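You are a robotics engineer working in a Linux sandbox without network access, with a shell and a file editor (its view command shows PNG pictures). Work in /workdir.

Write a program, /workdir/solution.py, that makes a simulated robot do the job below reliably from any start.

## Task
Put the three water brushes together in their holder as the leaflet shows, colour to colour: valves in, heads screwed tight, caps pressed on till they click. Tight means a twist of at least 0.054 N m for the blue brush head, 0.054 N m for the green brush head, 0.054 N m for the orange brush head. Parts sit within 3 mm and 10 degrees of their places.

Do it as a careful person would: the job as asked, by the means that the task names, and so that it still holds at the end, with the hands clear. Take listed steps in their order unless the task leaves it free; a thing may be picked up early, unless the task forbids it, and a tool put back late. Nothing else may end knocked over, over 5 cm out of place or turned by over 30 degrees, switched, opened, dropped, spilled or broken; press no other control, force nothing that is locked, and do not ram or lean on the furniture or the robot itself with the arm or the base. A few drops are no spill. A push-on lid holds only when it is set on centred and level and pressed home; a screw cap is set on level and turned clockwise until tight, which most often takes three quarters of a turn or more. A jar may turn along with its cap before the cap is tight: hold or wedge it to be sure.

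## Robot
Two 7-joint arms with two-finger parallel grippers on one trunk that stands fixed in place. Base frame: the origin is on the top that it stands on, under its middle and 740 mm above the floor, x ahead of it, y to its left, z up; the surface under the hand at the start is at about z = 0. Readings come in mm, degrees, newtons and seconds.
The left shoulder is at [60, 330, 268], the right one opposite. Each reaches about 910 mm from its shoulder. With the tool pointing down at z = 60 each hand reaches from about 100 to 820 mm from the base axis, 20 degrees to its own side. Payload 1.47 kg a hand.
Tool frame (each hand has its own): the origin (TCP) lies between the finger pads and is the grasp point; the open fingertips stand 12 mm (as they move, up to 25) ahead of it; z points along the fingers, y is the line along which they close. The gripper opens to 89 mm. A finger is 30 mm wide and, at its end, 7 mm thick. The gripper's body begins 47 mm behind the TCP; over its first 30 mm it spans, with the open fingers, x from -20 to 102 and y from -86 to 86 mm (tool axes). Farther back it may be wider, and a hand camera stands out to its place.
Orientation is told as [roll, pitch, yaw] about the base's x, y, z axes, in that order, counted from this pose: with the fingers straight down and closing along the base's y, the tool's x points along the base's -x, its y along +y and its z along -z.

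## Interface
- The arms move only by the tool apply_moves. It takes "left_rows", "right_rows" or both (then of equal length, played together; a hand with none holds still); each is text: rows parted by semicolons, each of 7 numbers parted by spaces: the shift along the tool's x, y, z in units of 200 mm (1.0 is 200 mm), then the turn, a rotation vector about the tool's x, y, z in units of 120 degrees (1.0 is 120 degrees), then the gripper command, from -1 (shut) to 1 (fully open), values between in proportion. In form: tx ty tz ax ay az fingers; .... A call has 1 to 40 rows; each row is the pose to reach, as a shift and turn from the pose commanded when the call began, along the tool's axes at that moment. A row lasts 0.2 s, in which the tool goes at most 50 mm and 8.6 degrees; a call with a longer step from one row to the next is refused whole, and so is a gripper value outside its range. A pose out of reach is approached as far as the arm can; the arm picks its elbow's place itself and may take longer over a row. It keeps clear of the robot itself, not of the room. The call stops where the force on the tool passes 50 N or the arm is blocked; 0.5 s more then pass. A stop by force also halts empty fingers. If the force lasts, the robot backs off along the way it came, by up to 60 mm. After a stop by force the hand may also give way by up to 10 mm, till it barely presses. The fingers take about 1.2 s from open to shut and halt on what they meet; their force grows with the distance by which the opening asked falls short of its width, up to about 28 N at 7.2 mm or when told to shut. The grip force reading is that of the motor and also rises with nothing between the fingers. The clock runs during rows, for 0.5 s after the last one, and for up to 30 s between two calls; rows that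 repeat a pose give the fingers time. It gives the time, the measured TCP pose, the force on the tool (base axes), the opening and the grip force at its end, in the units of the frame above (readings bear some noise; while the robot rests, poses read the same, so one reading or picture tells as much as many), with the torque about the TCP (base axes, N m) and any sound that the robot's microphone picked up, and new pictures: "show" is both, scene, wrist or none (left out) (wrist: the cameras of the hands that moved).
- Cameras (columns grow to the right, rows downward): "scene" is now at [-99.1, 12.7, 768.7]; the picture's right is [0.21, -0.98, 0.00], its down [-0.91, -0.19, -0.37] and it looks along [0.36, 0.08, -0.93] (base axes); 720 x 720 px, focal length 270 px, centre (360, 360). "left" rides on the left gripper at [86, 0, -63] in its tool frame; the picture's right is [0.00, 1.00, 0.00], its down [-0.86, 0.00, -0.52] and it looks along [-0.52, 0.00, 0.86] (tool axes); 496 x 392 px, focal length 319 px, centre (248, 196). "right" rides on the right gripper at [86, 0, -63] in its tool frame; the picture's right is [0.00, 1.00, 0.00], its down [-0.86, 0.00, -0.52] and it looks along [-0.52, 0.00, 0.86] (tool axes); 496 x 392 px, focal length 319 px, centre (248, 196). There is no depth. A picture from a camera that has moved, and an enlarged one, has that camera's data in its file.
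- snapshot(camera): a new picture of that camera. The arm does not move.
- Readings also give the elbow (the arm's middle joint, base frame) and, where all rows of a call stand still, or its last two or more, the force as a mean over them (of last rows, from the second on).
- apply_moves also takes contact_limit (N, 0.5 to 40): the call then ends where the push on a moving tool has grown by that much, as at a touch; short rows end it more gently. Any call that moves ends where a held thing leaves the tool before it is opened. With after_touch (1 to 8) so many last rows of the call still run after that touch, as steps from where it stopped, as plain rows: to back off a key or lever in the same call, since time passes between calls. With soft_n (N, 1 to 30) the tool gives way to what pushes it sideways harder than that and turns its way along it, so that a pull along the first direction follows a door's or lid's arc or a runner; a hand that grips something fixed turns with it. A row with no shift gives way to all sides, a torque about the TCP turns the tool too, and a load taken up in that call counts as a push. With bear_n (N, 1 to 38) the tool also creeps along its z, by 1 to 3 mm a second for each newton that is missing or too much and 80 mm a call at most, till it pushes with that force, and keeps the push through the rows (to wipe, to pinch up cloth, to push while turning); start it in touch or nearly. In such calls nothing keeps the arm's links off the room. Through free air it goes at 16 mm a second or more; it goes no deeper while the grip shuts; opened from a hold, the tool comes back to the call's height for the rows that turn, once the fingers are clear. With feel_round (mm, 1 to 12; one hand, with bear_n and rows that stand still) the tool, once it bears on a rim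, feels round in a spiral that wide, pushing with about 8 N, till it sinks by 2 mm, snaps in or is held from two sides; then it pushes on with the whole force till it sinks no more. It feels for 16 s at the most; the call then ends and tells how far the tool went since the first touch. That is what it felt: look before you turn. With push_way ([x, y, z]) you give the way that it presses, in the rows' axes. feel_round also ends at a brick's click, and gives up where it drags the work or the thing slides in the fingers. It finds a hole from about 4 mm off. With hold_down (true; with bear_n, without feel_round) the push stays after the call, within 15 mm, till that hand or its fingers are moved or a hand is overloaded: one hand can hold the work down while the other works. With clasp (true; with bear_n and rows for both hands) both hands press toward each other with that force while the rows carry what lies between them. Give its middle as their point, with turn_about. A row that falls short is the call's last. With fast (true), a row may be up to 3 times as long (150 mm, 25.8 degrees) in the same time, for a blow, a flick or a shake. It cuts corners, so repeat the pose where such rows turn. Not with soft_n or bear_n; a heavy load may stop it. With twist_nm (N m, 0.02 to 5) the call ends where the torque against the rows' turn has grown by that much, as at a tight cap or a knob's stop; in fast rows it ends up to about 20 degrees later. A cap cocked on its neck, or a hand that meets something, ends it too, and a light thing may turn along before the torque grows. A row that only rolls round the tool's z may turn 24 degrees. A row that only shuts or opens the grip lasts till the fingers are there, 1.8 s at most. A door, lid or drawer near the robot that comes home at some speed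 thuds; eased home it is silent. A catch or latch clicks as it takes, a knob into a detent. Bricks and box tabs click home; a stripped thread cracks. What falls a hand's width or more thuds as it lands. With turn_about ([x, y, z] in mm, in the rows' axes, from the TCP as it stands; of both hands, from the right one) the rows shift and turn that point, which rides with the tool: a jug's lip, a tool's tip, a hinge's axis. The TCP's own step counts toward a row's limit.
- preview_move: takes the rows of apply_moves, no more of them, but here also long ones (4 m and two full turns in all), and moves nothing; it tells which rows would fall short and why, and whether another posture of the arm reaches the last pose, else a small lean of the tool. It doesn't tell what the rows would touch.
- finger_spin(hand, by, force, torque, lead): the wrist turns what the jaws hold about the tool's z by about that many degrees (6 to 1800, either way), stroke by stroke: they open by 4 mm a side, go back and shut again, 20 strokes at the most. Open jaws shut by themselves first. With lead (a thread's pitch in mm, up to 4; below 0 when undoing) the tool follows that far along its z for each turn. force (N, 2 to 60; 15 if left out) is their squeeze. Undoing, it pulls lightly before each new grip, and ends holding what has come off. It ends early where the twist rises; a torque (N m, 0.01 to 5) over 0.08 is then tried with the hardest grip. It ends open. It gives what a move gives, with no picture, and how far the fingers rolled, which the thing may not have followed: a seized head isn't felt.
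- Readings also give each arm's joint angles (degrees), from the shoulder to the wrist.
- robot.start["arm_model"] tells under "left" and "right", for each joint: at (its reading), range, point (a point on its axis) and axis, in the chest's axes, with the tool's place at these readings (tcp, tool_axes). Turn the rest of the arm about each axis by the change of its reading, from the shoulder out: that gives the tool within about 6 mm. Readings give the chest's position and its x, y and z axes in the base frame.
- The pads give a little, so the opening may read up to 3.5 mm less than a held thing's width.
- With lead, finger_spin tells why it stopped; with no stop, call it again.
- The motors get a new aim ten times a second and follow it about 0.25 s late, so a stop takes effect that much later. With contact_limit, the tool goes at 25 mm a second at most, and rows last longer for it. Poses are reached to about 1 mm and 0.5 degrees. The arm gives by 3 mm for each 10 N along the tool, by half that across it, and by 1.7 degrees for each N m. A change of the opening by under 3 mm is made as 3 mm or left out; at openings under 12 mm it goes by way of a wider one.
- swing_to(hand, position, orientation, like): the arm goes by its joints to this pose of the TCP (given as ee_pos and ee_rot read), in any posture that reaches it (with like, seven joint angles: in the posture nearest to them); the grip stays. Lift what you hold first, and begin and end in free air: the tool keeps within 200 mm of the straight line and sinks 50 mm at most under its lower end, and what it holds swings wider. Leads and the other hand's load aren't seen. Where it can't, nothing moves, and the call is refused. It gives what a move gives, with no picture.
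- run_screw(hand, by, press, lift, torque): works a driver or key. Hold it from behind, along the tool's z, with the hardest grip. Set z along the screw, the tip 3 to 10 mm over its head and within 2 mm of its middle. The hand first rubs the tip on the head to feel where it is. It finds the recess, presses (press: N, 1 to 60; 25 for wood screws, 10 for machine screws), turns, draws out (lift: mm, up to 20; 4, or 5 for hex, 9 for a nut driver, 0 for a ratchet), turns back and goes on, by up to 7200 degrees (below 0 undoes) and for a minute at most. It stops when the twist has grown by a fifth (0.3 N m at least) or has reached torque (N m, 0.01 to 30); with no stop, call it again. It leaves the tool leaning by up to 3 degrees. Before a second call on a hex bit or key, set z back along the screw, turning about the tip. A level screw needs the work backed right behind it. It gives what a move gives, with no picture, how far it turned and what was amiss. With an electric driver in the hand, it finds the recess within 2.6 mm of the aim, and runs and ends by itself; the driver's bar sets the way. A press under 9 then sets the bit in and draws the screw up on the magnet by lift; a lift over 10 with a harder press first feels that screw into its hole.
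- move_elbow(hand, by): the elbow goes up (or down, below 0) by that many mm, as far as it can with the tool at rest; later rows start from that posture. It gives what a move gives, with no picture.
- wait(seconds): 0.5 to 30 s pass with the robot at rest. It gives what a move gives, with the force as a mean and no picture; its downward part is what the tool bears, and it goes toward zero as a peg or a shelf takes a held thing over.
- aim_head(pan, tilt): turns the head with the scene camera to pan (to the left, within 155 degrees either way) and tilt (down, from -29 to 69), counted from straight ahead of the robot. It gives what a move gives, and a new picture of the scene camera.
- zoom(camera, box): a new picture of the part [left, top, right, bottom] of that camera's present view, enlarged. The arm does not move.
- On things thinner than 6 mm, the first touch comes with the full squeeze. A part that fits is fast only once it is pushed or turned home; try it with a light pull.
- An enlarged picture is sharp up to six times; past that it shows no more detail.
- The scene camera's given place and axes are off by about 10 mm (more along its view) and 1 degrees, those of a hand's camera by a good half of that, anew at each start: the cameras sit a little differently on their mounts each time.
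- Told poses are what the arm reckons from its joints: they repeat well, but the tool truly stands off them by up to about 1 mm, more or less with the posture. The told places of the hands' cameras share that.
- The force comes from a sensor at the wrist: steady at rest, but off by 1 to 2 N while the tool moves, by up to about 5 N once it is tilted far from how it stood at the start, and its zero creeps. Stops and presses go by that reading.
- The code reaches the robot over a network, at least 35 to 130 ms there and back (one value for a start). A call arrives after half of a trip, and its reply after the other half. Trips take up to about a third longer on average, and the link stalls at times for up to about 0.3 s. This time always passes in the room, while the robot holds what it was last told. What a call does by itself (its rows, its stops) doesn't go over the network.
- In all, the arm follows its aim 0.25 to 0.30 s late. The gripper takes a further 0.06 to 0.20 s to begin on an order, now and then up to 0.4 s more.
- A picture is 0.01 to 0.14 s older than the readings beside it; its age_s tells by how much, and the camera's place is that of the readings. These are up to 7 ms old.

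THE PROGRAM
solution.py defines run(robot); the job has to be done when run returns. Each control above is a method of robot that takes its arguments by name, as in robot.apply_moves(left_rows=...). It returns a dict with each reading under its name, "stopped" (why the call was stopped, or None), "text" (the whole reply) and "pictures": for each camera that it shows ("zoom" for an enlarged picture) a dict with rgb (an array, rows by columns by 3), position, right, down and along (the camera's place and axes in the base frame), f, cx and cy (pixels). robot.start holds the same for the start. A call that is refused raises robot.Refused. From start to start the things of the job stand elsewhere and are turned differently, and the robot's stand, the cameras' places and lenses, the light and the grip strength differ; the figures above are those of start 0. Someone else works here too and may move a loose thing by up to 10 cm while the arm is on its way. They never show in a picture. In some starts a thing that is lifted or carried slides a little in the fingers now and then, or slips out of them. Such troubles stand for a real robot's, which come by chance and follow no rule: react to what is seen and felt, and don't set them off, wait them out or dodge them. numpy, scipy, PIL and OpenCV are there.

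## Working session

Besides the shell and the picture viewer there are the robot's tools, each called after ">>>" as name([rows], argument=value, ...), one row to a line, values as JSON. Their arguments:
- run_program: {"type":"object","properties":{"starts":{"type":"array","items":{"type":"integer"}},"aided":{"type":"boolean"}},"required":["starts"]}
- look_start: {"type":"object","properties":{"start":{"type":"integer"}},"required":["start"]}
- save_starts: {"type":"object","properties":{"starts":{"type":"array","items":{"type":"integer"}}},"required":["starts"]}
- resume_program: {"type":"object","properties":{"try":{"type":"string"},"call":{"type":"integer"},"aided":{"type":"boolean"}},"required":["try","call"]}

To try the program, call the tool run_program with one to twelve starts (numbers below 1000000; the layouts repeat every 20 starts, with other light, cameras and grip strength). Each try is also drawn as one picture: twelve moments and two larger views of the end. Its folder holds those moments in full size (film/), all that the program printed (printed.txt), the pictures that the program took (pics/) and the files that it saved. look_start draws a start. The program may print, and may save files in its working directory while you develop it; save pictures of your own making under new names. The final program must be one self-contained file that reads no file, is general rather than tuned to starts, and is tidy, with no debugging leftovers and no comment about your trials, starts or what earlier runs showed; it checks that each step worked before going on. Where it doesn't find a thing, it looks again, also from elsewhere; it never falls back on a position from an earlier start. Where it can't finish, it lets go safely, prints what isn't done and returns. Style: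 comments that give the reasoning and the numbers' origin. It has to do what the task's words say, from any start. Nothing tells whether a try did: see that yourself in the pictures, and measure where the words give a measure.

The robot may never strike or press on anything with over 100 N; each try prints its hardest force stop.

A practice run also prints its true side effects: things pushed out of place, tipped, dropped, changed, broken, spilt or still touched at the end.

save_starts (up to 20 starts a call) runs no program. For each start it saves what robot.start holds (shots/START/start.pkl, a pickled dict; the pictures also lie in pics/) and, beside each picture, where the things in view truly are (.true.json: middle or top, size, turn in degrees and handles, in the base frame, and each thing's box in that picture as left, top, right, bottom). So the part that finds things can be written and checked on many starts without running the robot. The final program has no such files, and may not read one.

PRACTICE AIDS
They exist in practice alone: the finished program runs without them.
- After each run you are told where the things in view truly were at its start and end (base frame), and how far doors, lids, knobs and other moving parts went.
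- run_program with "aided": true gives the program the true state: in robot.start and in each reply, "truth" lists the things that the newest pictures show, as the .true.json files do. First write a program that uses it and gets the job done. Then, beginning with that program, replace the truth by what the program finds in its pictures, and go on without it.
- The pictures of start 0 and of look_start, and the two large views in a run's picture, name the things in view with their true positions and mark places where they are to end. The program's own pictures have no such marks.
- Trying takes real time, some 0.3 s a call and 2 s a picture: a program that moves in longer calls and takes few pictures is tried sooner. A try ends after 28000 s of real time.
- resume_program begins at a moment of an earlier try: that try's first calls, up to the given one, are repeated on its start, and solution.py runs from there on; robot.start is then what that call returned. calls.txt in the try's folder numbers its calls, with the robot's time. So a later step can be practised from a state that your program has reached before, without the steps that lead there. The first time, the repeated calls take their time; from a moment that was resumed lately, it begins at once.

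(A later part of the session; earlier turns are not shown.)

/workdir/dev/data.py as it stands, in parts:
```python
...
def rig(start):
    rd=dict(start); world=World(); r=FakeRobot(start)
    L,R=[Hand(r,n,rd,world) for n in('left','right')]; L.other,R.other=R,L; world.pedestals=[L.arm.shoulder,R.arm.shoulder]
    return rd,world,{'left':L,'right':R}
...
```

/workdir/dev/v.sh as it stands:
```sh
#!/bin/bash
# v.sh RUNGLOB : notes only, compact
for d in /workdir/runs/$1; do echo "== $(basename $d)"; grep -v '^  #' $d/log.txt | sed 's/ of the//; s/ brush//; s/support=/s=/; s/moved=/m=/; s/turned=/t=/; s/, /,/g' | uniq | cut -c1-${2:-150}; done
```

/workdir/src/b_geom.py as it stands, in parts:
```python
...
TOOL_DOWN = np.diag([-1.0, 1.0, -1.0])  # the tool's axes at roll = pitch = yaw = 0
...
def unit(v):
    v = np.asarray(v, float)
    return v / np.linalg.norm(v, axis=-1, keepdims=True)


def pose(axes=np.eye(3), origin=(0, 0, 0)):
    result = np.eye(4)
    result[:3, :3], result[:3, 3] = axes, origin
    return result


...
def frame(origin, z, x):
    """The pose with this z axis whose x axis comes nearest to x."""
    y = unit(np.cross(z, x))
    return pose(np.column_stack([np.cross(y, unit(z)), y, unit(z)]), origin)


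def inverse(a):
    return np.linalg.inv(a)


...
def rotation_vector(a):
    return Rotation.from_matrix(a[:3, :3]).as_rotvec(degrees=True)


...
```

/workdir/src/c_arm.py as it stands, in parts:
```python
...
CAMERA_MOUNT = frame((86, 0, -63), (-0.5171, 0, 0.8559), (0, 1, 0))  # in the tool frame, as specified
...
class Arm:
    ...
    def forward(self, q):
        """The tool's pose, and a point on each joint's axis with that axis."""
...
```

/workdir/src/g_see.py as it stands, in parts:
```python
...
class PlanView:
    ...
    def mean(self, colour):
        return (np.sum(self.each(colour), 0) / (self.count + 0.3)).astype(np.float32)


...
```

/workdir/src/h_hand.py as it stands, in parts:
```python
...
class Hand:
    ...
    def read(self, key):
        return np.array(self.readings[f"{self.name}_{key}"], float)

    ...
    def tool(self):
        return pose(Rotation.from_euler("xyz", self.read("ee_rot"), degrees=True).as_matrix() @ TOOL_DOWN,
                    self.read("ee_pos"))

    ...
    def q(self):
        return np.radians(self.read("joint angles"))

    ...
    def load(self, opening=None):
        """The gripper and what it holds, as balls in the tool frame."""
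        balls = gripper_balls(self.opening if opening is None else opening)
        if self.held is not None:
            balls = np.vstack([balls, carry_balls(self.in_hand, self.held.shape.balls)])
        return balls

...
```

```bash
cd /workdir; export OMP_NUM_THREADS=1; dev/v.sh '016_start3' 140 | head -90; cat dev/data.py | head -60
```

```text
== 016_start3
* look orange barrel s=[0.63] m=[4.56,0.43,1.69] t=[0.21,-0.86,-0.67]
* stack orange barrel by=right s=0.95 m=[2.11,-1.02,1.88] t=[-0.0,-0.07,0.07]
* stack orange barrel by=right s=0.92 m=[-0.03,0.23,-0.13] t=[-0.01,-0.02,-0.08]
* stack orange barrel by=left s=0.91 m=[-2.42,1.48,-1.53] t=[0.02,0.01,0.01]
* in hand orange barrel n=2 s=0.75 m=[5.09,0.21,-0.18] t=[0.13,-0.83,-0.23]
* stack orange barrel by=right s=0.96 m=[-0.11,-0.05,-0.22] t=[-0.01,-0.05,0.02]
* stack orange barrel by=left s=0.89 m=[-2.08,1.87,-0.99] t=[0.02,0.01,-0.03]
* in hand orange barrel n=2 s=0.77 m=[0.01,-0.21,-0.12] t=[0.16,0.07,-0.11]
* peck orange barrel offset=[0.0,0.0] height=-0.21 heard=
* seated orange barrel height=-2.25 s=0.64 off=[-0.25,-0.1] tilt=0.1
Done: orange barrel
* look green barrel s=[0.8] m=[-1.52,0.16,0.14] t=[-0.01,-0.2,-0.79]
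* stack green barrel by=left s=0.63 m=[-0.71,0.08,-0.23] t=[-0.1,0.0,0.0]
* stack green barrel by=left s=0.81 m=[0.1,-0.01,-0.06] t=[0.03,0.0,0.03]
* stack green barrel by=right s=0.98 m=[2.52,-1.08,1.65] t=[0.0,0.01,-0.1]
* in hand green barrel n=2 s=0.84 m=[-1.13,-1.0,-0.53] t=[-0.37,-0.31,0.05]
* stack green barrel by=left s=0.45 m=[0.12,-0.05,0.29] t=[-0.03,0.01,-0.01]
* stack green barrel by=right s=0.99 m=[2.38,-1.0,1.3] t=[0.01,0.0,-0.11]
* in hand green barrel n=2 s=0.83 m=[-0.25,-0.03,0.35] t=[0.17,-0.2,-0.05]
* peck green barrel offset=[0.0,0.0] height=0.1 heard=
* seated green barrel height=-1.55 s=0.73 off=[-0.1,-0.03] tilt=0.42
Done: green barrel
* look blue barrel s=[0.79] m=[-2.02,0.01,-0.0] t=[0.02,0.23,-0.73]
* stack blue barrel by=left s=0.97 m=[-0.81,-0.16,-0.27] t=[-0.01,0.01,0.03]
* stack blue barrel by=left s=0.71 m=[0.28,0.09,-0.16] t=[-0.03,-0.0,0.01]
* stack blue barrel by=right s=0.97 m=[2.62,-0.85,1.14] t=[0.0,0.02,-0.09]
* in hand blue barrel n=2 s=0.77 m=[-1.51,-0.96,-0.39] t=[-0.31,-0.08,0.15]
* stack blue barrel by=left s=0.78 m=[-0.17,0.02,0.17] t=[-0.03,0.01,-0.07]
* stack blue barrel by=right s=0.98 m=[2.65,-0.83,1.11] t=[0.0,0.02,-0.05]
* in hand blue barrel n=2 s=0.76 m=[-0.2,-0.26,0.2] t=[0.14,0.13,0.05]
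* peck blue barrel offset=[0.0,0.0] height=-0.81 heard=
* seated blue barrel height=-1.27 s=0.88 off=[-0.22,-0.42] tilt=0.52
Done: blue barrel
* look valve orange s=[0.72] m=[1.08,0.93,-1.62] t=[0.74,1.42,-0.0]
Setback: the valve orange cannot be set in as it is held
Setback: the robot refused swing_to: it found no way there; nothing moved
* look valve orange s=[0.7] m=[1.41,-0.36,-1.6] t=[0.65,2.16,0.0]
* stack valve orange by=left s=0.62 m=[-0.78,0.89,-3.85] t=[-0.16,0.15,-1.74]
* stack valve orange by=left s=0.67 m=[-0.06,0.34,0.32] t=[-0.01,0.02,-0.08]
* stack valve orange by=right s=0.86 m=[2.96,-1.77,3.51] t=[0.31,0.02,4.43]
* in hand valve orange n=2 s=0.49 m=[1.4,0.2,-0.79] t=[0.24,-1.21,0.0]
* stack valve orange by=left s=0.67 m=[-0.3,0.15,0.34] t=[-0.01,0.04,-0.09]
* stack valve orange by=right s=0.85 m=[2.89,-2.04,3.13] t=[0.32,0.01,4.99]
* in hand valve orange n=2 s=0.57 m=[0.43,0.64,-0.13] t=[0.35,-0.06,-0.0]
* peck valve orange offset=[0.0,0.0] height=1.83 heard=
* seated valve orange height=-0.67 s=0.88 off=[0.58,0.11] tilt=0.14
Done: valve orange
* look valve green s=[0.72] m=[1.13,-0.45,-1.69] t=[1.61,0.33,-0.0]
* stack valve green by=left s=0.82 m=[-0.05,0.79,-1.46] t=[0.03,0.41,-3.06]
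* stack valve green by=left s=0.72 m=[-0.01,0.08,-0.13] t=[0.02,-0.01,-0.12]
* stack valve green by=right s=0.93 m=[3.73,-0.23,0.98] t=[0.18,-0.52,-5.71]
* in hand valve green n=2 s=0.74 m=[1.01,-0.26,0.28] t=[-0.22,-0.53,0.0]
* stack valve green by=left s=0.7 m=[-0.1,-0.01,-0.19] t=[0.01,-0.0,-0.19]
* stack valve green by=right s=0.91 m=[3.69,-0.34,1.18] t=[0.2,-0.55,-5.51]
* in hand valve green n=2 s=0.78 m=[-0.1,0.24,-0.14] t=[-0.1,0.31,0.0]
* peck valve green offset=[0.0,0.0] height=1.33 heard=
* seated valve green height=-0.74 s=0.91 off=[0.51,0.07] tilt=0.19
Done: valve green
* look valve blue s=[0.63] m=[-1.47,-1.08,-1.65] t=[-0.9,0.84,0.0]
* stack valve blue by=left s=0.83 m=[-0.17,0.35,-1.46] t=[0.2,0.82,-3.89]
* stack valve blue by=left s=0.74 m=[-0.05,0.0,-0.19] t=[0.01,-0.0,-0.16]
* stack valve blue by=right s=0.88 m=[4.63,0.7,1.33] t=[-0.35,-0.62,1.44]
* in hand valve blue n=2 s=0.73 m=[-0.21,-0.01,-0.32] t=[0.09,0.82,0.0]
* stack valve blue by=left s=0.68 m=[0.01,0.15,-0.02] t=[0.01,0.0,-0.15]
* stack valve blue by=right s=0.89 m=[4.52,0.48,1.32] t=[-0.27,-0.58,-0.93]
* in hand valve blue n=2 s=0.81 m=[0.08,-0.09,0.17] t=[0.0,0.28,0.0]
* peck valve blue offset=[0.0,0.0] height=1.46 heard=
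* seated valve blue height=-0.72 s=0.81 off=[0.33,0.05] tilt=0.35
Done: valve blue
* look orange head s=[0.8] m=[-1.85,-1.6,1.0] t=[0.06,0.47,-0.0]
* stack orange head by=left s=0.65 m=[0.22,1.25,-0.53] t=[-0.41,0.88,3.12]
* stack orange head by=left s=0.67 m=[-0.05,-0.0,0.09] t=[-0.01,0.01,0.11]
* stack orange head by=right s=0.7 m=[1.79,-2.11,1.26] t=[0.48,0.59,0.35]
* in hand orange head n=2 s=0.61 m=[-0.94,0.38,-1.27] t=[0.19,0.3,0.02]
* stack orange head by=left s=0.63 m=[0.23,0.22,-0.29] t=[0.03,-0.03,0.18]
* stack orange head by=right s=0.51 m=[1.47,-2.04,0.18] t=[0.16,-0.1,-0.71]
* in hand orange head n=2 s=0.57 m=[-0.13,-0.31,0.21] t=[0.25,0.53,0.02]
* peck orange head offset=[0.0,0.0] height=12.22 heard=
* stack orange head by=left s=0.65 m=[-0.05,0.06,-0.29] t=[0.01,0.01,0.2]
* stack orange head by=right s=0.63 m=[1.44,-2.45,0.91] t=[0.42,0.24,-0.48]
* in hand orange head n=2 s=0.63 m=[-0.51,0.55,-0.2] t=[-0.02,0.97,-0.01]
* peck orange head offset=[1.0,0.0] height=12.26 heard=
* stack orange head by=left s=0.67 m=[-0.21,-0.03,-0.14] t=[0.01,-0.01,0.26]
* stack orange head by=right s=0.67 m=[1.03,-2.16,0.91] t=[-0.45,0.04,-0.36]
* in hand orange head n=2 s=0.56 m=[0.28,0.07,0.03] t=[0.28,-1.13,0.01]
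* peck orange head offset=[-1.0,0.0] height=12.72 heard=
* stack orange head by=left s=0.72 m=[0.05,0.05,0.04] t=[0.02,-0.03,0.09]
* stack orange head by=right s=0.68 m=[1.66,-1.71,1.18] t=[-0.53,-0.04,-1.17]
* in hand orange head n=2 s=0.59 m=[-0.23,-0.2,-0.08] t=[-0.09,-0.39,-0.01]
import glob,pickle,numpy as np,cv2,os
SRC=''.join(open(f).read() for f in sorted(glob.glob('/workdir/src/*.py')))
exec(SRC)
np.set_printoptions(precision=2,suppress=True,linewidth=190)
def load_calls(path):
    out=[]
    with open(path,'rb') as f:
        while True:
            try: c=pickle.load(f)
            except Exception: break
            if isinstance(c[2],dict):
                for p in c[2]['pictures'].values(): p['rgb']=cv2.imdecode(p['rgb'],1)
            out.append(c)
    return out
def survey(n):
    C=load_calls(f'/workdir/runs/0{13 if n<10 else 14}_start{n}/calls.pkl'); wide=[];zoom=[];truth={}; rd=dict(C[0][2])
    for name,kw,r in C:
        if not isinstance(r,dict): continue
        rd.update(r)
        for t in r.get('truth') or []: truth[(t['name'],*np.round(np.array(t['centre'][:2])/1))]=t
        if name=='snapshot': wide.append((kw['camera'],r['pictures'][kw['camera']],dict(rd)))
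        if name=='zoom': zoom.append((kw['camera'],r['pictures']['zoom'],dict(rd)))
    T=[]
    for t in truth.values():
        if not any(u['name']==t['name'] and np.linalg.norm(np.subtract(u['centre'],t['centre']))<9 for u in T): T.append(t)
    return C[0][2],wide,zoom,T

class FakeRobot:
    def __init__(s,start): s.start=start
def rig(start):
    rd=dict(start); world=World(); r=FakeRobot(start)
    L,R=[Hand(r,n,rd,world) for n in('left','right')]; L.other,R.other=R,L; world.pedestals=[L.arm.shoulder,R.arm.shoulder]
    return rd,world,{'left':L,'right':R}
def pictures_of(n):
    st,wide,zoom,T=survey(n); rd,world,H=rig(st); W=[];Z=[]
    for out,src in((W,wide),(Z,zoom)):
        for h,p,r in src: rd.update(r); out.append(Picture(p,H[h]))
    for h in H.values():
        own=[p for p in W if p.hand is h]
        g=np.dstack([MAP_POINTS,np.zeros(MAP_SHAPE)])[50:210:4,75:435:4]
        h.table_tint=np.median(np.vstack([tint(p.sample(p.rgb,p.project(g)))[p.inside(p.project(g))] for p in own]),0)
        calibrate(h,own)
    return world,H,W,Z,T
def loadw(n):
    world,H,W,Z,T=pictures_of(n); w,cal=pickle.load(open(f'/tmp/w{n}.pkl','rb'))
    world.__dict__.update(w.__dict__); world.parts=[]
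    for k,h in H.items(): h.camera_error,h.table_tint=cal[k]
    return world,H,W,Z,T
def overlay(p,shape,P,size=240,r=None,col=(255,0,255)):
    c=p.project(carry(P,[(0,0,shape.length/2)]))[0]; r=r or (shape.length/2+8)*p.focal/np.linalg.norm(P[:3,3]-p.camera[:3,3]); S=size/2/r
    im=cv2.warpAffine(p.rgb,np.array([[S,0,size/2-S*c[0]],[0,S,size/2-S*c[1]]]),(size,size),flags=cv2.INTER_CUBIC).clip(0,255).astype(np.uint8)
    for _,pts,_ in outline_of(shape.pieces,shape.mark)(P,p):
        for a in (p.project(carry(P,pts))-c)*S+size/2: cv2.circle(im,(int(round(a[0])),int(round(a[1]))),0,col,-1)
    return im
def sheet(ims,cols,path='/workdir/pics/m.png'):
    ims=ims+[ims[0]*0]*(-len(ims)%cols)
    cv2.imwrite(path,np.vstack([np.hstack(ims[i:i+cols]) for i in range(0,len(ims),cols)])[...,::-1])
def note(*a,**k): pass
```

```bash
cd /workdir; export OMP_NUM_THREADS=1; python dev/track.py | cut -c1-190; python dev/post.py '016*' | cut -c1-260
```

```text
220 l 3 move [  0.94  -2.18 -11.32] e [ 0.31  0.15  0.    0.02 -0.03  0.17] dq [ 0.7  1.3  0.6  0.7  2.2 -2.7 -1.9]
221 l 3 move [-0.52 -0.01 -0.52] e [ 0.02 -0.14  0.62  0.2  -0.27 -0.  ] dq [ 0.   0.1 -0.1 -0.1 -0.3  0.3 -0.2]
222 l 3 move [ 0.28  0.29 -0.62] e [-0.36 -0.22 -0.06  0.28 -0.03 -0.16] dq [ 0.   0.5  0.  -0.2 -0.2  0.1  0.3]
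223 l 3 move [0.38 0.09 0.68] e [ 0.26 -0.22  0.06 -0.13  0.15  0.15] dq [-0.1  0.  -0.2  0.   0.5  0.2 -0.2]
226 l 3 move [-0.33 -0.02 -5.19] e [-0.21 -0.2  -0.35  0.08  0.26  0.04] dq [ 0.2  0.9  0.2  0.   0.  -0.7 -0.7]
227 l 3 move [ 0.45 -0.03  0.41] e [ 0.24 -0.08  0.05 -0.11 -0.19 -0.11] dq [-0.1  0.  -0.2  0.   0.5  0.1 -0.9]
228 l 3 move [-0.45 -0.13 -0.39] e [ 0.88  0.25 -0.26  0.1  -0.08 -0.22] dq [ 0.1  0.2  0.2 -0.2 -0.4 -0.2  0.9]
229 l 3 move [-0.64 -0.33  0.31] e [ 0.33  0.48  0.23 -0.18 -0.03  0.14] dq [-0.1 -0.4 -0.2  0.4  0.5  0.2 -0.3]
230 l 28 move [  0.54  -0.11 -35.99] e [ 0.09  0.09 -0.08 -0.17  0.08  0.23] dq [ 0.9  7.5  0.4 -0.5  4.7 -4.  -6.9]
231 l 1 move [0. 0. 0.] e [ 0.39  0.09 -0.08 -0.17  0.08 -0.27] dq [ 0.   0.2  0.  -0.3 -0.4  0.2  0. ]
232 l 5 move [-0.5  38.84 38.94] e [-0.11  0.85  0.29 -0.17  0.01 -0.1 ] dq [ -4.9  -7.1  -4.4  -0.9 -10.6   7.4   5.4]
444 l 3 move [ 0.29  0.18 -0.13] e [0.58 0.4  0.33 0.02 0.08 0.05] dq [-0.2  0.2  0.  -0.3  0.   0.3 -0.5]
445 l 3 move [-0.81 -0.72 -0.23] e [ 0.39 -0.19 -0.04  0.09 -0.12  0.1 ] dq [ 0.2 -0.1  0.   0.3  0.  -0.3  0.5]
446 l 3 move [0.19 0.58 0.37] e [ 0.   -0.37 -0.41  0.1   0.16  0.13] dq [-0.2  0.1  0.  -0.2  0.1  0.2 -0.4]
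449 l 3 move [ 0.32  0.16 -5.32] e [-0.21  0.48  0.11  0.14 -0.04  0.16] dq [ 0.2  0.4 -0.1  0.2 -0.2 -0.4  0.6]
450 l 3 move [ 0.2  -0.84 -0.52] e [-0.21 -0.29 -0.28  0.18 -0.24  0.18] dq [ 0.   0.4  0.  -0.4  0.   0.1  0.1]
451 l 3 move [0.01 0.77 0.38] e [-0.22  0.15  0.14  0.17  0.03  0.2 ] dq [-0.1  0.   0.1 -0.1  0.1  0.3 -0.4]
452 l 3 move [-0.   -0.44 -0.42] e [-0.12 -0.22 -0.14  0.15  0.3   0.21] dq [ 0.   0.2  0.  -0.3  0.   0.   0. ]
454 l 3 move [-1.    1.23 15.78] e [-0.3  -0.13  0.02 -0.37 -0.11  0.25] dq [-0.3 -1.7  0.   0.1  0.4  1.4 -0.2]
455 l 3 move [ 0.3   0.13 -0.02] e [-0.5   0.84  0.04 -0.18 -0.17  0.47] dq [ 0.1  0.2 -0.1 -0.2 -0.1  0.3  0.1]
456 l 3 move [ 0.19 -0.97 -0.02] e [-0.29  0.31 -0.04 -0.04  0.25  0.17] dq [ 0.1  0.5  0.2 -0.6 -0.2  0.4 -0.6]
457 l 3 move [-0.2   0.53  0.08] e [ 0.    1.08  0.08 -0.41  0.15  0.42] dq [-0.2 -0.8 -0.1  0.9  0.3 -0.8  0.5]
015_start3 left 35 [-0.01  0.01  0.02  0.02  0.01 -0.    0.  ] rms [0.36 0.47 0.38 0.19 0.11 0.15] [0.35 0.46 0.35 0.19 0.1  0.14]
015_start3 right 49 [ 0.02  0.01  0.    0.01  0.    0.01 -0.01] rms [0.4  0.4  0.41 0.16 0.13 0.16] [0.39 0.37 0.41 0.16 0.13 0.16]
016_start3 left 26 [ 0.01  0.02 -0.    0.01  0.03  0.02 -0.05] rms [0.36 0.3  0.27 0.11 0.14 0.13] [0.36 0.32 0.25 0.11 0.14 0.1 ]
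016_start4 left 21 [ 0.01 -0.   -0.01 -0.    0.01  0.    0.  ] rms [0.27 0.26 0.32 0.1  0.12 0.16] [0.29 0.25 0.32 0.1  0.12 0.16]
016_start4 right 18 [-0.    0.01  0.02  0.02  0.01  0.04  0.01] rms [0.39 0.54 0.28 0.14 0.16 0.12] [0.37 0.53 0.29 0.14 0.15 0.12]
016_start5 right 17 [ 0.    0.04 -0.01  0.01  0.05  0.03 -0.02] rms [0.45 0.46 0.57 0.19 0.12 0.12] [0.39 0.46 0.53 0.2  0.13 0.1 ]
s/016_start0 34 [0.6 2.3 3.1]
s/016_start3 264 other posture right [ 96. -65.  -4. 120. -37. 130. -30.] [ 24. -39.   8. 109. 164. -93. 105.] {'other': 445, 'mast': (181, 66), 'g_up': 123, 'lo_up': 220, 'g_lo': 75}
s/016_start3 265 other posture right [ 66. -39.   1. 128. 102. -32.  24.] [  24.  -40.    6.  118. -156.  -18.  -76.] {'other': 306, 'mast': (95, 25), 'g_up': 281, 'lo_up': 200, 'g_lo': 173}
s/016_start3 266 refused right [107. -38.  -5. 147.  39.  29. -58.] [-68.  89. 376.] {'other': 118, 'mast': (-79, 58), 'g_up': 274, 'lo_up': 150, 'g_lo': 201}
s/016_start3 270 refused right [107. -38.  -5. 147.  39.  29. -58.] [-68.  89. 376.] {'other': 118, 'mast': (-79, 58), 'g_up': 274, 'lo_up': 150, 'g_lo': 201}
s/016_start3 272 refused right [107. -38.  -5. 147.  39.  29. -58.] [-68.  89. 376.] {'other': 118, 'mast': (-79, 58), 'g_up': 274, 'lo_up': 150, 'g_lo': 201}
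s/016_start3 142 [  1.    4.4 138.1]
s/016_start4 218 short  far as the arm can: row 2 (row 2: the arm is stretched; short by 12.0 mm and 0.0 degrees) [  45.   83.   41.   31.   13.   97. -113.] {'other': 96, 'mast': (132, 14), 'g_up': 326, 'lo_up': 204, 'g_lo': 143}
s/016_start4 219 short s far as the arm can: row 4 (row 4: the arm is stretched; short by 4.0 mm and 0.0 degrees) [  49.   89.   44.   20.    9.  102. -112.] {'other': 100, 'mast': (117, 14), 'g_up': 310, 'lo_up': 194, 'g_lo': 135}
s/016_start4 220 short s far as the arm can: row 7 (row 7: the arm is stretched; short by 4.0 mm and 0.0 degrees) [  46.   89.   50.   22.    4.  100. -112.] {'other': 105, 'mast': (129, 14), 'g_up': 315, 'lo_up': 197, 'g_lo': 138}
s/016_start4 221 short  far as the arm can: row 1 (row 1: the arm is stretched; short by 11.0 mm and 0.0 degrees) [  47.   89.   50.   21.    3.  101. -112.] {'other': 105, 'mast': (126, 14), 'g_up': 313, 'lo_up': 196, 'g_lo': 137}
s/016_start4 132 [0.9 2.8 6.5]
s/016_start5 87 other posture right [ 88. -66.  -8. 108. -33. 123. -27.] [ 34. -60.  -7. 112. -10. 105. -65.] {'other': 476, 'mast': (216, 0), 'g_up': 185, 'lo_up': 235, 'g_lo': 89}
s/016_start5 104 [ 1.1  5.6 18.4]
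```

```bash
cd /workdir; export OMP_NUM_THREADS=1; cat > dev/track2.py <<'E'
exec(open('/workdir/dev/data.py').read())
import sys
for d in sorted(glob.glob('/workdir/runs/01[56]*')):
    f=open(d+'/calls.pkl','rb'); C=[]
    while True:
        try: C.append(pickle.load(f))
        except Exception: break
    rd,world,H=rig(C[0][2]); cmd={n:None for n in H}; rows={n:[] for n in H}
    for i,(n,k,r) in enumerate(C):
        if not isinstance(r,dict): continue
        rd.update(r)
        if n in('swing_to','apply_moves','finger_spin'):
            h=H[k.get('hand') or ('left' if 'left_rows' in k else 'right')]; c0=cmd[h.name]
            if n=='swing_to': cmd[h.name]=pose(Rotation.from_euler('xyz',k['orientation'],degrees=True).as_matrix()@TOOL_DOWN,k['position'])
            elif n=='finger_spin' or 'out of reach' in r['text'] or r['stopped']: cmd[h.name]=None
            elif c0 is not None:
                v=np.array(k[h.name+'_rows'].split(';')[-1].split(),float); cmd[h.name]=c0@pose(Rotation.from_rotvec(v[3:6]*120,degrees=True).as_matrix(),v[:3]*200)
        elif n in('snapshot','zoom'):
            h=H[k['camera']]; p=list(r['pictures'].values())[0]; cam=frame(p['position'],p['along'],p['right'])@inverse(CAMERA_MOUNT)
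            e=lambda a,b: np.r_[(inverse(b)@a)[:3,3],rotation_vector(inverse(b)@a)]
            if cmd[h.name] is not None: rows[h.name].append(np.r_[e(cam,h.tool),e(cam,cmd[h.name]),e(h.tool,cmd[h.name])])
    for n,R in rows.items():
        R=np.array(R)
        if len(R)>5: print(d[-11:],n,len(R),'\n  cam-read',R[:,:6].mean(0),R[:,:6].std(0),'\n  cam-cmd ',R[:,6:12].mean(0),R[:,6:12].std(0),'\n  read-cmd',R[:,12:].mean(0),R[:,12:].std(0))
E
python dev/track2.py; python - <<'E'
import pickle
f=open('/workdir/runs/016_start3/calls.pkl','rb'); C=[pickle.load(f) for _ in range(232)]
print(C[230][2]['text'][:1500]); print(C[225][2]['text'][:800]); print({k:v for k,v in list(C[225][2]['pictures'].values())[0].items() if k!='rgb'}); print(C[225][2].keys())
E
```

```text
/015_start3 left 48 
  cam-read [ 0.42 -0.26  1.36  0.01 -0.01  0.08] [0.98 0.56 0.49 0.08 0.06 0.05] 
  cam-cmd  [ 0.42 -0.22  1.38  0.02 -0.02  0.06] [0.95 0.55 0.56 0.13 0.14 0.14] 
  read-cmd [ 0.    0.04  0.02  0.   -0.01 -0.02] [0.29 0.31 0.33 0.12 0.15 0.13]
/015_start3 right 48 
  cam-read [ 0.08 -0.18 -0.59  0.02  0.01  0.07] [0.53 0.32 0.47 0.08 0.06 0.06] 
  cam-cmd  [ 0.09 -0.16 -0.57  0.03 -0.03  0.04] [0.61 0.38 0.52 0.14 0.13 0.15] 
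  read-cmd [ 0.02  0.02  0.02  0.02 -0.04 -0.03] [0.38 0.41 0.38 0.13 0.12 0.14]
/016_start0 left 13 
  cam-read [-0.56  0.38  1.39  0.04  0.   -0.08] [0.73 0.96 0.29 0.08 0.09 0.06] 
  cam-cmd  [-0.57  0.31  1.49  0.07  0.07 -0.04] [0.77 0.97 0.31 0.14 0.13 0.14] 
  read-cmd [-0.02 -0.06  0.1   0.03  0.07  0.05] [0.29 0.34 0.25 0.13 0.14 0.12]
/016_start0 right 10 
  cam-read [ 0.39 -0.01 -0.89  0.02 -0.02 -0.06] [0.34 0.64 0.3  0.05 0.04 0.04] 
  cam-cmd  [ 0.28  0.01 -0.71 -0.02 -0.02 -0.05] [0.4  0.44 0.26 0.17 0.1  0.11] 
  read-cmd [-0.11  0.01  0.18 -0.04 -0.    0.01] [0.35 0.4  0.21 0.17 0.12 0.12]
/016_start3 left 58 
  cam-read [ 0.62 -0.21  1.31  0.02 -0.01  0.09] [0.79 0.54 0.41 0.07 0.06 0.06] 
  cam-cmd  [ 0.75 -0.3   1.39  0.03 -0.02  0.07] [0.9  0.65 0.45 0.16 0.14 0.15] 
  read-cmd [ 0.13 -0.08  0.07  0.01 -0.01 -0.02] [0.32 0.32 0.24 0.15 0.13 0.14]
/016_start3 right 47 
  cam-read [-0.05 -0.32 -0.53  0.02  0.04  0.07] [0.49 0.44 0.4  0.09 0.07 0.04] 
  cam-cmd  [-0.18 -0.27 -0.48  0.06  0.1   0.12] [0.57 0.47 0.43 0.14 0.15 0.1 ] 
  read-cmd [-0.13  0.05  0.05  0.03  0.06  0.05] [0.3  0.32 0.35 0.14 0.12 0.09]
/016_start4 left 61 
  cam-read [ 0.68  0.18  1.03  0.    0.01 -0.01] [1.01 0.84 0.39 0.05 0.06 0.04] 
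  cam-cmd  [ 0.74  0.07  1.18  0.01 -0.01 -0.02] [1.1  0.84 0.5  0.12 0.13 0.14] 
  read-cmd [ 0.05 -0.11  0.16  0.   -0.02 -0.01] [0.36 0.28 0.29 0.12 0.13 0.14]
/016_start4 right 41 
  cam-read [ 0.16 -0.08 -0.7  -0.02  0.02 -0.01] [0.46 0.49 0.35 0.07 0.06 0.05] 
  cam-cmd  [ 0.17 -0.12 -0.71  0.03 -0.01  0.01] [0.51 0.57 0.35 0.12 0.14 0.11] 
  read-cmd [ 0.01 -0.04 -0.01  0.05 -0.02  0.03] [0.29 0.38 0.3  0.14 0.16 0.12]
/016_start5 left 24 
  cam-read [ 0.   -0.25  1.9  -0.02  0.03 -0.02] [0.58 0.61 0.24 0.08 0.08 0.04] 
  cam-cmd  [-0.09 -0.18  2.05  0.02  0.06 -0.03] [0.61 0.59 0.34 0.13 0.13 0.12] 
  read-cmd [-0.1   0.08  0.15  0.05  0.03 -0.01] [0.31 0.29 0.32 0.1  0.1  0.12]
/016_start5 right 44 
  cam-read [ 0.31 -0.06 -0.88 -0.   -0.    0.01] [0.63 0.44 0.26 0.09 0.09 0.05] 
  cam-cmd  [ 0.36 -0.05 -0.75 -0.   -0.01 -0.02] [0.57 0.51 0.35 0.17 0.17 0.14] 
  read-cmd [ 0.05  0.    0.13 -0.   -0.01 -0.02] [0.27 0.34 0.32 0.15 0.14 0.14]
t: 428.5
left_ee_pos: [364.9, 219.0, 76.0]
left_ee_rot: [0.1, -45.1, -90.2]
left_contact_force: [-1.6, -1.6, -0.6]
left_torque: [0.11, -0.22, 0.15]
left_grip_width: 14.8
left_grasp_force: 28.0
left_joint angles: [-4.6, -3.1, 0.3, 155.9, 62.3, 53.0, 34.7]
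left_elbow: [95.9, 332.9, 563.1]
right_ee_pos: [261.3, 148.0, 219.3]
right_ee_rot: [24.2, -10.8, -13.3]
right_contact_force: [-0.2, 1.2, 0.1]
right_torque: [-0.17, -0.02, -0.04]
right_grip_width: 88.8
right_grasp_force: 0.0
right_joint angles: [72.2, -4.5, -3.9, 133.3, -14.9, 26.3, -88.9]
right_elbow: [72.0, -302.8, 563.8]
left joints allow a turn about the tool's z of: [210.0, -140.0]
chest position: [-0.0, -0.1, 268.1]
chest axes: [[1.0, 0.0, 0.0], [0.0, 1.0, 0.0], [0.0, 0.0, 1.0]]
4.17 times; it has an f, cx and cy of its own
{'position': array([163.4, 144.8, 260.5]), 'right': array([0.1379, 0.9053, 0.4018]), 'down': array([ 0.6835, -0.3805,  0.623 ]), 'along': array([ 0.7168,  0.1887, -0.6712]), 'f': 1329.3, 'cx': 320.9, 'cy': 233.5, 'age_s': 0.016, 'call': 225}
dict_keys(['stopped', 'text', '4.17 times; it has an f, cx and cy of its own', 'truth', 'pictures'])
```

```bash
cd /workdir; export OMP_NUM_THREADS=1; cat > dev/track3.py <<'E'
exec(open('/workdir/dev/data.py').read())
import sys
D=[]; ALL={}
for d in sorted(glob.glob('/workdir/runs/01[56]*')):
    f=open(d+'/calls.pkl','rb'); C=[]
    while True:
        try: C.append(pickle.load(f))
        except Exception: break
    rd,world,H=rig(C[0][2]); cmd={n:None for n in H}; last={n:None for n in H}
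    for i,(n,k,r) in enumerate(C):
        if not isinstance(r,dict): continue
        rd.update(r)
        if n in('swing_to','apply_moves','finger_spin'):
            h=H[k.get('hand') or ('left' if 'left_rows' in k else 'right')]; c0=cmd[h.name]
            if n=='swing_to': cmd[h.name]=pose(Rotation.from_euler('xyz',k['orientation'],degrees=True).as_matrix()@TOOL_DOWN,k['position'])
            elif n=='finger_spin' or 'out of reach' in r['text'] or r['stopped']: cmd[h.name]=None
            elif c0 is not None:
                v=np.array(k[h.name+'_rows'].split(';')[-1].split(),float); cmd[h.name]=c0@pose(Rotation.from_rotvec(v[3:6]*120,degrees=True).as_matrix(),v[:3]*200)
        elif n in('snapshot','zoom'):
            h=H[k['camera']]; p=list(r['pictures'].values())[0]; cam=frame(p['position'],p['along'],p['right'])@inverse(CAMERA_MOUNT)
            e=lambda a,b: np.r_[a[:3,3]-b[:3,3],rotation_vector(a@inverse(b))]
            fk=h.arm.forward(h.q[None])[0][0]
            ALL.setdefault((d[-11:],h.name),[]).append((h.q,e(cam,h.tool),e(fk,h.tool),h.tool))
            if cmd[h.name] is not None:
                now=(h.q,np.r_[e(cam,h.tool),e(cam,cmd[h.name]),e(h.tool,cmd[h.name]),e(fk,cam),e(fk,h.tool)])
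                if last[h.name] is not None and 0.002<np.abs(now[0]-last[h.name][0]).max()<0.2: D.append(now[1]-last[h.name][1])
                last[h.name]=now
D=np.array(D)/2**.5; print(len(D))
for k,n in enumerate(('cam-read','cam-cmd','read-cmd','fk-cam','fk-read')): print(n,D[:,6*k:6*k+6].std(0))
for key,R in ALL.items():
    E=np.array([r[1] for r in R]); F=np.array([r[2] for r in R]); print(key,len(R),'cam-read(base)',E.mean(0),E.std(0),' fk-read',F.mean(0)[:3],F.std(0)[:3])
E
python dev/track3.py
```

```text
102
cam-read [0.17 0.18 0.17 0.03 0.03 0.04]
cam-cmd [0.27 0.25 0.26 0.11 0.1  0.11]
read-cmd [0.3  0.3  0.25 0.11 0.11 0.11]
fk-cam [0.29 0.32 0.29 0.05 0.05 0.05]
fk-read [0.26 0.28 0.32 0.05 0.05 0.06]
('/015_start3', 'left') 60 cam-read(base) [-0.73  0.26 -1.66 -0.06  0.05 -0.09] [0.3  0.24 0.18 0.03 0.04 0.04]  fk-read [-0.08  0.08  0.18] [0.3  0.25 0.27]
('/015_start3', 'right') 71 cam-read(base) [ 0.5  -0.1   0.68 -0.06  0.05 -0.09] [0.24 0.26 0.28 0.03 0.03 0.04]  fk-read [0.01 0.03 0.16] [0.34 0.31 0.35]
('/016_start0', 'left') 13 cam-read(base) [ 0.18 -0.85 -1.74  0.04  0.04  0.1 ] [0.27 0.19 0.19 0.08 0.08 0.03]  fk-read [-0.13  0.13 -0.01] [0.17 0.27 0.26]
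('/016_start0', 'right') 10 cam-read(base) [-0.1   0.68  0.99  0.03  0.02  0.06] [0.26 0.15 0.18 0.03 0.03 0.04]  fk-read [ 0.1   0.12 -0.03] [0.26 0.19 0.35]
('/016_start3', 'left') 66 cam-read(base) [-0.66  0.21 -1.63 -0.07  0.04 -0.09] [0.25 0.18 0.22 0.03 0.04 0.05]  fk-read [-0.03  0.07  0.21] [0.31 0.27 0.23]
('/016_start3', 'right') 47 cam-read(base) [ 0.46 -0.34  0.62 -0.06  0.06 -0.09] [0.22 0.3  0.35 0.06 0.05 0.04]  fk-read [ 0.04 -0.07 -0.  ] [0.27 0.3  0.31]
('/016_start4', 'left') 61 cam-read(base) [ 0.74  0.4  -1.6   0.05  0.02  0.01] [0.21 0.26 0.2  0.03 0.04 0.05]  fk-read [ 0.03  0.01 -0.08] [0.27 0.25 0.27]
('/016_start4', 'right') 43 cam-read(base) [-0.54 -0.32  0.73  0.06  0.04  0.03] [0.25 0.22 0.22 0.05 0.04 0.05]  fk-read [ 0.05  0.05 -0.04] [0.33 0.27 0.36]
('/016_start5', 'left') 24 cam-read(base) [-0.22  0.9  -1.87  0.06 -0.1  -0.  ] [0.17 0.18 0.2  0.03 0.02 0.04]  fk-read [-0.04  0.01 -0.01] [0.24 0.2  0.29]
('/016_start5', 'right') 44 cam-read(base) [ 0.49 -0.45  0.95  0.07 -0.11 -0.  ] [0.24 0.23 0.24 0.04 0.04 0.04]  fk-read [-0.   -0.12 -0.05] [0.26 0.31 0.3 ]
```

```bash
cd /workdir; export OMP_NUM_THREADS=1; cat > dev/track4.py <<'E'
exec(open('/workdir/dev/data.py').read())
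import sys
ALL={}; OUT=[]
for d in sorted(glob.glob('/workdir/runs/01[56]*')):
    f=open(d+'/calls.pkl','rb'); C=[]
    while True:
        try: C.append(pickle.load(f))
        except Exception: break
    rd,world,H=rig(C[0][2]); cmd={n:None for n in H}; alt={n:None for n in H}
    for i,(n,k,r) in enumerate(C):
        if not isinstance(r,dict): continue
        rd.update(r)
        if n in('swing_to','apply_moves','finger_spin'):
            h=H[k.get('hand') or ('left' if 'left_rows' in k else 'right')]; c0=cmd[h.name]
            if n=='swing_to': cmd[h.name]=pose(Rotation.from_euler('xyz',k['orientation'],degrees=True).as_matrix()@TOOL_DOWN,k['position']); alt[h.name]=None
            elif n=='finger_spin' or 'out of reach' in r['text']: cmd[h.name]=alt[h.name]=None
            elif c0 is not None:
                v=np.array(k[h.name+'_rows'].split(';')[-1].split(),float); step=pose(Rotation.from_rotvec(v[3:6]*120,degrees=True).as_matrix(),v[:3]*200); c=c0@step
                if r['stopped']:
                    u=unit(c[:3,3]-c0[:3,3]); cmd[h.name]=pose(c[:3,:3],c0[:3,3]+u*((h.tool[:3,3]-c0[:3,3])@u)); alt[h.name]=h.tool; print(d[-10:],i,r['stopped'][:150],r[h.name+'_contact_force'],r[h.name+'_torque'])
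                else:
                    cmd[h.name]=c
                    if alt[h.name] is not None:
                        a=alt[h.name]=alt[h.name]@step; e=lambda a,b: np.r_[a[:3,3]-b[:3,3],rotation_vector(a@inverse(b))]
                        OUT.append(np.r_[e(h.tool,c),e(h.tool,a)])
        elif n in('snapshot','zoom'):
            h=H[k['camera']]; p=list(r['pictures'].values())[0]; cam=frame(p['position'],p['along'],p['right'])
            ALL.setdefault((d[-11:],h.name),[]).append((cam,h.tool@CAMERA_MOUNT))
OUT=np.array(OUT); print(len(OUT),'on line',np.sqrt((OUT[:,:6]**2).mean(0)),OUT[:,:6].mean(0),'measured',np.sqrt((OUT[:,6:]**2).mean(0)))
for key,R in ALL.items():
    M=np.mean([b@inverse(a) for a,b in R],0); E=np.array([(M@a-b)[:3,3] for a,b in R]); print(key,E.std(0),M[:3,3],rotation_vector(M))
E
python dev/track4.py | cut -c1-260 | tail -32
```

```text
016_start3 453 stopped in row 11 (left hand): the force on the tool changed by as much as was asked; the commanded pose now lies on the row's line, as far along as t [0.1, -0.8, -0.4] [0.21, 0.17, 0.01]
016_start3 464 stopped in row 11 (left hand): the force on the tool changed by as much as was asked; the commanded pose now lies on the row's line, as far along as t [0.2, -0.8, -0.5] [0.21, 0.18, 0.0]
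016_start3 475 stopped in row 11 (left hand): the force on the tool changed by as much as was asked; the commanded pose now lies on the row's line, as far along as t [0.1, -0.5, -0.3] [0.19, 0.18, 0.02]
016_start3 486 stopped in row 4 (left hand): the force on the tool changed by as much as was asked; the commanded pose now lies on the row's line, as far along as th [0.3, -0.8, -0.1] [0.22, 0.19, 0.02]
016_start3 495 stopped in row 5 (left hand): the force on the tool changed by as much as was asked; the commanded pose now lies on the row's line, as far along as th [0.3, -0.3, 0.2] [0.25, 0.22, 0.06]
016_start3 506 stopped in row 10 (left hand): the force on the tool changed by as much as was asked; the commanded pose now lies on the row's line, as far along as t [0.3, -0.6, -0.8] [0.24, 0.2, 0.02]
016_start3 517 stopped in row 5 (left hand): the force on the tool changed by as much as was asked; the commanded pose now lies on the row's line, as far along as th [0.4, -0.9, -0.4] [0.26, 0.22, 0.02]
016_start3 528 stopped in row 4 (left hand): the force on the tool changed by as much as was asked; the commanded pose now lies on the row's line, as far along as th [0.0, -0.8, -0.1] [0.2, 0.16, -0.01]
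016_start3 539 stopped in row 4 (left hand): the force on the tool changed by as much as was asked; the commanded pose now lies on the row's line, as far along as th [0.2, -0.5, 0.1] [0.21, 0.19, 0.02]
016_start4 106 stopped in row 6 (left hand): the force on the tool changed by as much as was asked; the commanded pose now lies on the row's line, as far along as th [-0.3, -0.3, 0.1] [0.04, -0.09, -0.01]
016_start4 178 stopped in row 6 (right hand): the force on the tool changed by as much as was asked; the commanded pose now lies on the row's line, as far along as t [0.1, -0.4, -1.1] [0.03, 0.02, 0.07]
016_start4 189 stopped in row 5 (right hand): the force on the tool changed by as much as was asked; the commanded pose now lies on the row's line, as far along as t [0.4, -0.3, -1.2] [0.03, -0.03, 0.07]
016_start4 313 stopped in row 11 (left hand): the force on the tool changed by as much as was asked; the commanded pose now lies on the row's line, as far along as t [-0.2, -0.8, 0.6] [0.08, -0.14, -0.07]
016_start4 361 stopped in row 11 (left hand): the force on the tool changed by as much as was asked; the commanded pose now lies on the row's line, as far along as t [-0.3, -0.6, 0.8] [0.05, -0.16, -0.05]
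016_start4 409 stopped in row 11 (left hand): the force on the tool changed by as much as was asked; the commanded pose now lies on the row's line, as far along as t [-0.1, -0.9, 1.0] [0.07, -0.13, -0.07]
016_start4 455 stopped in row 18 (right hand): the force on the tool changed by as much as was asked; the commanded pose now lies on the row's line, as far along as  [-1.3, 1.8, 1.9] [-0.06, -0.19, 0.05]
016_start5 115 stopped in row 13 (right hand): the force on the tool changed by as much as was asked; the commanded pose now lies on the row's line, as far along as  [-0.1, -0.7, 0.5] [0.05, -0.04, 0.01]
016_start5 117 stopped in row 8 (right hand): the force on the tool changed by as much as was asked; the commanded pose now lies on the row's line, as far along as t [-0.3, -0.2, -0.1] [0.02, -0.05, 0.0]
016_start5 157 stopped in row 12 (right hand): the force on the tool changed by as much as was asked; the commanded pose now lies on the row's line, as far along as  [-0.3, -0.4, 0.9] [0.03, -0.07, 0.0]
016_start5 159 stopped in row 14 (right hand): the force on the tool changed by as much as was asked; the commanded pose now lies on the row's line, as far along as  [0.2, -0.3, 3.2] [0.01, -0.06, 0.01]
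016_start5 210 stopped in row 13 (right hand): the force on the tool changed by as much as was asked; the commanded pose now lies on the row's line, as far along as  [0.0, -0.7, 1.3] [0.07, 0.0, 0.01]
360 on line [0.51 0.4  0.51 0.25 0.28 0.25] [-0.07  0.1  -0.02  0.09  0.06  0.04] measured [0.55 0.58 0.48 0.24 0.2  0.2 ]
('/015_start3', 'left') [0.41 0.27 0.24] [ 1.18 -0.65  1.18] [ 0.06 -0.05  0.09]
('/015_start3', 'right') [0.29 0.29 0.28] [-0.22 -0.24 -1.08] [ 0.06 -0.05  0.09]
('/016_start0', 'left') [0.33 0.25 0.21] [-0.43  1.24  1.76] [-0.04 -0.04 -0.1 ]
('/016_start0', 'right') [0.21 0.16 0.2 ] [ 0.12 -0.46 -1.07] [-0.03 -0.02 -0.06]
('/016_start3', 'left') [0.42 0.22 0.31] [ 1.01 -0.56  1.17] [ 0.07 -0.04  0.09]
('/016_start3', 'right') [0.33 0.43 0.39] [-0.22  0.18 -0.87] [ 0.06 -0.06  0.09]
('/016_start4', 'left') [0.21 0.28 0.23] [-0.69 -0.52  1.63] [-0.05 -0.02 -0.01]
('/016_start4', 'right') [0.27 0.25 0.26] [ 0.68  0.32 -0.9 ] [-0.06 -0.04 -0.03]
('/016_start5', 'left') [0.26 0.2  0.28] [-0.21 -1.16  2.79] [-0.06  0.1   0.  ]
('/016_start5', 'right') [0.29 0.31 0.28] [-0.85  0.22 -0.36] [-0.07  0.11  0.  ]
```

```bash
cd /workdir; python - <<'E'
import pickle,re,glob,collections
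S=collections.Counter()
for d in sorted(glob.glob('/workdir/runs/01[156]*')):
    try: f=open(d+'/calls.pkl','rb')
    except: continue
    while True:
        try: n,k,r=pickle.load(f)
        except Exception: break
        if isinstance(r,dict):
            if r.get('stopped'): S[n+': '+re.sub(r'\d+','#',r['stopped']).replace('left','H').replace('right','H')]+=1
            if n=='finger_spin': print(r['text'][:500].split('t:')[0], [l for l in r['text'].split('\n') if not l.startswith(('left_','right_','chest','t:','truth'))])
for k,v in S.items(): print(v,k)
E
dev/v.sh '016_start4' 140 | grep -v 'stack\|in hand' | tail -22;  dev/v.sh '015_start3' 140 | grep -v 'stack\|in hand' | tail -22
```

```text
 ['fingers rolled: 1050.0', 'strokes: 7']
 ['fingers rolled: 1060.0', 'strokes: 7']
58 apply_moves: stopped in row # (H hand): the force on the tool changed by as much as was asked; the commanded pose now lies on the row's line, as far along as the tool got
2 apply_moves: stopped in row # (H hand): the torque grew by the amount asked; the commanded pose is now the measured one
    if self.is_tight(hand,head):
       ~~~~~~~~~~~~~^^^^^^^^^^^^
  File "solution.py",line 1766,in is_tight
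    note("twist",twist=twist,tight=tight)
    ~~~~^^^^^^^^^^^^^^^^^^^^^^^^^^^^^^^^^^^
  File "solution.py",line 1884,in note
    print('*',what,' '.join(f'{k}={f(v)}' for k,v in kw.items()))
                   ~~~~~~~~^^^^^^^^^^^^^^^^^^^^^^^^^^^^^^^^^^^^^
  File "solution.py",line 1884,in <genexpr>
    print('*',what,' '.join(f'{k}={f(v)}' for k,v in kw.items()))
                                   ~^^^
  File "solution.py",line 1883,in <lambda>
    f=lambda v: np.round(v,2).tolist() if not isinstance(v,(str,type(None))) else v
                ~~~~~~~~^^^^^
    return _wrapfunc(a,'round',decimals=decimals,out=out)
    return _wrapit(obj,method,*args,**kwds)
    result = getattr(arr,method)(*args,**kwds)
numpy._core._exceptions._UFuncOutputCastingError: Cannot cast ufunc 'multiply' output from dtype('float64') to dtype('bool') with casting ru
cpu 194 MB 374
* spun rolled=1050.0 z=-3.93
* twist twist=0.11 stopped=stopped in row 23 (left hand): the torque grew by the amount asked; the commanded pose is now the measured one
Done: orange head
* look green head s=[0.77] m=[-0.53,-0.44,-1.78] t=[0.88,1.08,0.0]
* peck green head offset=[0.0,0.0] height=12.71 heard=None
* peck green head offset=[1.0,0.0] height=22.17 heard=None
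* peck green head offset=[-1.0,0.0] height=22.31 heard=None
* peck green head offset=[2.0,0.0] height=13.37 heard=None
* peck green head offset=[-2.0,0.0] height=22.42 heard=None
* peck green head offset=[0.0,1.0] height=22.02 heard=None
* peck green head offset=[0.0,-1.0] height=21.84 heard=None
* peck green head offset=[3.0,0.0] height=13.36 heard=None
* peck green head offset=[-3.0,0.0] height=21.42 heard=None
Setback: the green head does not go in
* look green head s=[0.83] m=[2.4,1.46,0.65] t=[-0.82,-1.09,0.0]
* peck green head offset=[0.0,0.0] height=21.48 heard=None
* peck green head offset=[1.0,0.0] height=6.02 heard=None
Setback: the arm fell short of its aim
Setback: the fingers cannot get at the green head
Setback: the arm fell short of its aim
Not done: green head,blue head,orange cap,green cap,blue cap
cpu 161
```

```bash
cd /workdir; export OMP_NUM_THREADS=1; cat dev/replay.py; grep -n -B4 -A3 'Setback' runs/016_start0/log.txt | cut -c1-220 | head -50;  dev/v.sh '016_start5' 140 | grep -v 'stack\|in hand' | tail -22
```

```text
# replay.py RUN : runs the present dev solution.py on the recorded replies (only valid while it makes the same calls)
import sys,os,pickle
run_=sys.argv[1]; d='/tmp/replay'; os.makedirs(d,exist_ok=True); os.chdir(d)
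src=open('/workdir/solution.py').read().replace('REPLAY=None',f"REPLAY=('/workdir/runs/{run_}/calls.pkl',{sys.argv[2] if len(sys.argv)>2 else None})")
g={}; exec(compile(src,'solution.py','exec'),g)
class R:
    class Refused(Exception): pass
    def __getattr__(s,n): print('END OF RECORD',n); raise SystemExit
g['run'](R())
41-  #41 zoom left
42-  #42 t92 swing_ l [241.3, 228.8, 152.3] [-2.6, -20.9, 163.9] F [0.0, -0.2, -0.1] Tz -0.03 w 88.8 q [4, -32, 22, 155, 11, 76, 0] {'like': [4.7, -31.5, 22.0, 155.2, 11.0, 75.9, 0.1]}  
43-  #43 t95 swing_ l [193.8, 244.9, 152.7] [-30.9, 11.0, -75.1] F [0.0, -0.1, -0.1] Tz -0.02 w 88.8 q [-6, -33, 25, 157, 18, 87, 113] {'like': [-5.9, -32.6, 24.3, 157.0, 17.4, 86.8, 113.0]}  
44-  #44 zoom left
45:Setback: there is no clear way for the arm
46-  #45 t99 swing_ l [415.9, 305.2, 315.6] [7.7, 26.3, -54.8] F [-0.2, 0.0, -0.3] Tz -0.02 w 88.8 q [10, -12, 8, 116, -20, 92, 143] {'like': [11.4, -12.4, 6.9, 116.6, -20.7, 92.5, 143.4]}  
47-  #46 snapshot left
48-  #47 t102 swing_ l [309.2, 320.1, 332.7] [-11.0, 11.0, -155.1] F [-0.2, -0.2, -0.2] Tz 0.0 w 88.8 q [4, -49, 8, 140, -9, 86, 36] {'like': [4.7, -48.7, 7.8, 140.1, -9.4, 85.7, 36.5]}  
--
73-  #71 t166 apply_ r [319.9, 250.5, 32.6] [0.3, -0.5, 14.0] F [0.0, 0.1, -0.2] Tz 0.01 w 26.4 q [64, 45, 2, 85, -3, 50, -126] {'contact_limit': 5}  
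74-  #72 t168 apply_ r [320.2, 250.5, 25.8] [0.3, -0.6, 14.0] F [0.0, 0.2, -0.1] Tz 0.01 w 26.4 q [64, 46, 3, 85, -3, 49, -126] {'contact_limit': 5}  
75-  #73 t170 apply_ r [320.0, 250.5, 26.7] [0.3, -0.6, 14.0] F [0.1, 0.2, 0.2] Tz 0.0 w 15.2 q [64, 46, 3, 85, -3, 49, -126]   
76-  #74 t172 apply_ r [320.2, 250.1, 81.0] [0.3, -0.1, 14.5] F [0.0, 0.0, -0.4] Tz -0.01 w 15.2 q [63, 41, 4, 83, -3, 56, -127]   
77:Setback: there is no free place for the orange barrel
78:Setback: there is no free place for the orange barrel
79:Setback: there is no free place for the orange barrel
80:Setback: there is no free place for the orange barrel
81:Setback: there is no free place for the orange barrel
82:Setback: there is no free place for the orange barrel
83:Setback: there is no free place for the orange barrel
84:Setback: there is no free place for the orange barrel
85:Setback: there is no free place for the orange barrel
86:Setback: there is no free place for the orange barrel
87:Setback: there is no free place for the orange barrel
88:Setback: there is no free place for the orange barrel
89:Setback: there is no free place for the orange barrel
90:Setback: there is no free place for the orange barrel
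91:Setback: there is no free place for the orange barrel
92:Setback: there is no free place for the orange barrel
93:Setback: there is no free place for the orange barrel
94:Setback: there is no free place for the orange barrel
95:Setback: there is no free place for the orange barrel
96:Setback: there is no free place for the orange barrel
97:Setback: there is no free place for the orange barrel
98:Setback: there is no free place for the orange barrel
99:Setback: there is no free place for the orange barrel
100:Setback: there is no free place for the orange barrel
101:Setback: there is no free place for the orange barrel
102:Setback: there is no free place for the orange barrel
103:Setback: there is no free place for the orange barrel
104:Setback: there is no free place for the orange barrel
105:Setback: there is no free place for the orange barrel
106:Setback: there is no free place for the orange barrel
107-  #75 t203 swing_ r [392.7, 101.0, 339.2] [-5.0, 15.4, -16.0] F [0.1, 0.2, -0.2] Tz 0.01 w 14.8 q [38, 26, 14, 64, 6, 102, -113] {'like': [39.3, 26.5, 11.5, 63.1, 7.1, 101.8, -113.9]}  
108-  #76 t206 swing_ r [309.5, -339.9, 479.5] [-0.1, 0.2, 179.7] F [-0.1, 0.2, -0.5] Tz 0.0 w 14.8 q [-2, -35, 0, 105, 0, 109, -2] {'like': [-1.9, -34.5, -0.2, 105.0, -0.1, 109.5, -2.1]}  
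109-Not done: orange barrel, green barrel, blue barrel, valve of the orange brush, valve of the green brush, valve of the blue brush, orange head, green head, blue head, orange cap, green cap, blue cap
== 016_start5
* drag orange head stroke=[4.68,-39.73,0.0]
* look orange head s=[0.83] m=[0.46,-0.27,-0.18] t=[-0.28,-0.13,-0.0]
* drag orange head stroke=[27.99,30.21,0.0]
* look orange head s=[0.85] m=[-0.93,0.79,0.22] t=[0.87,2.17,0.0]
* drag orange head stroke=[13.03,28.39,0.0]
* look orange head s=[0.87] m=[0.47,0.46,0.07] t=[1.18,-0.26,0.0]
* look orange head s=[0.83] m=[-1.07,-0.09,-0.3] t=[0.04,0.19,0.0]
Setback: there is no free place for the orange head
Not done: orange barrel,green barrel,blue barrel,valve orange,valve of the green brush,valve of the blue brush,orange head,green head,blue h
cpu 168 MB 374
```

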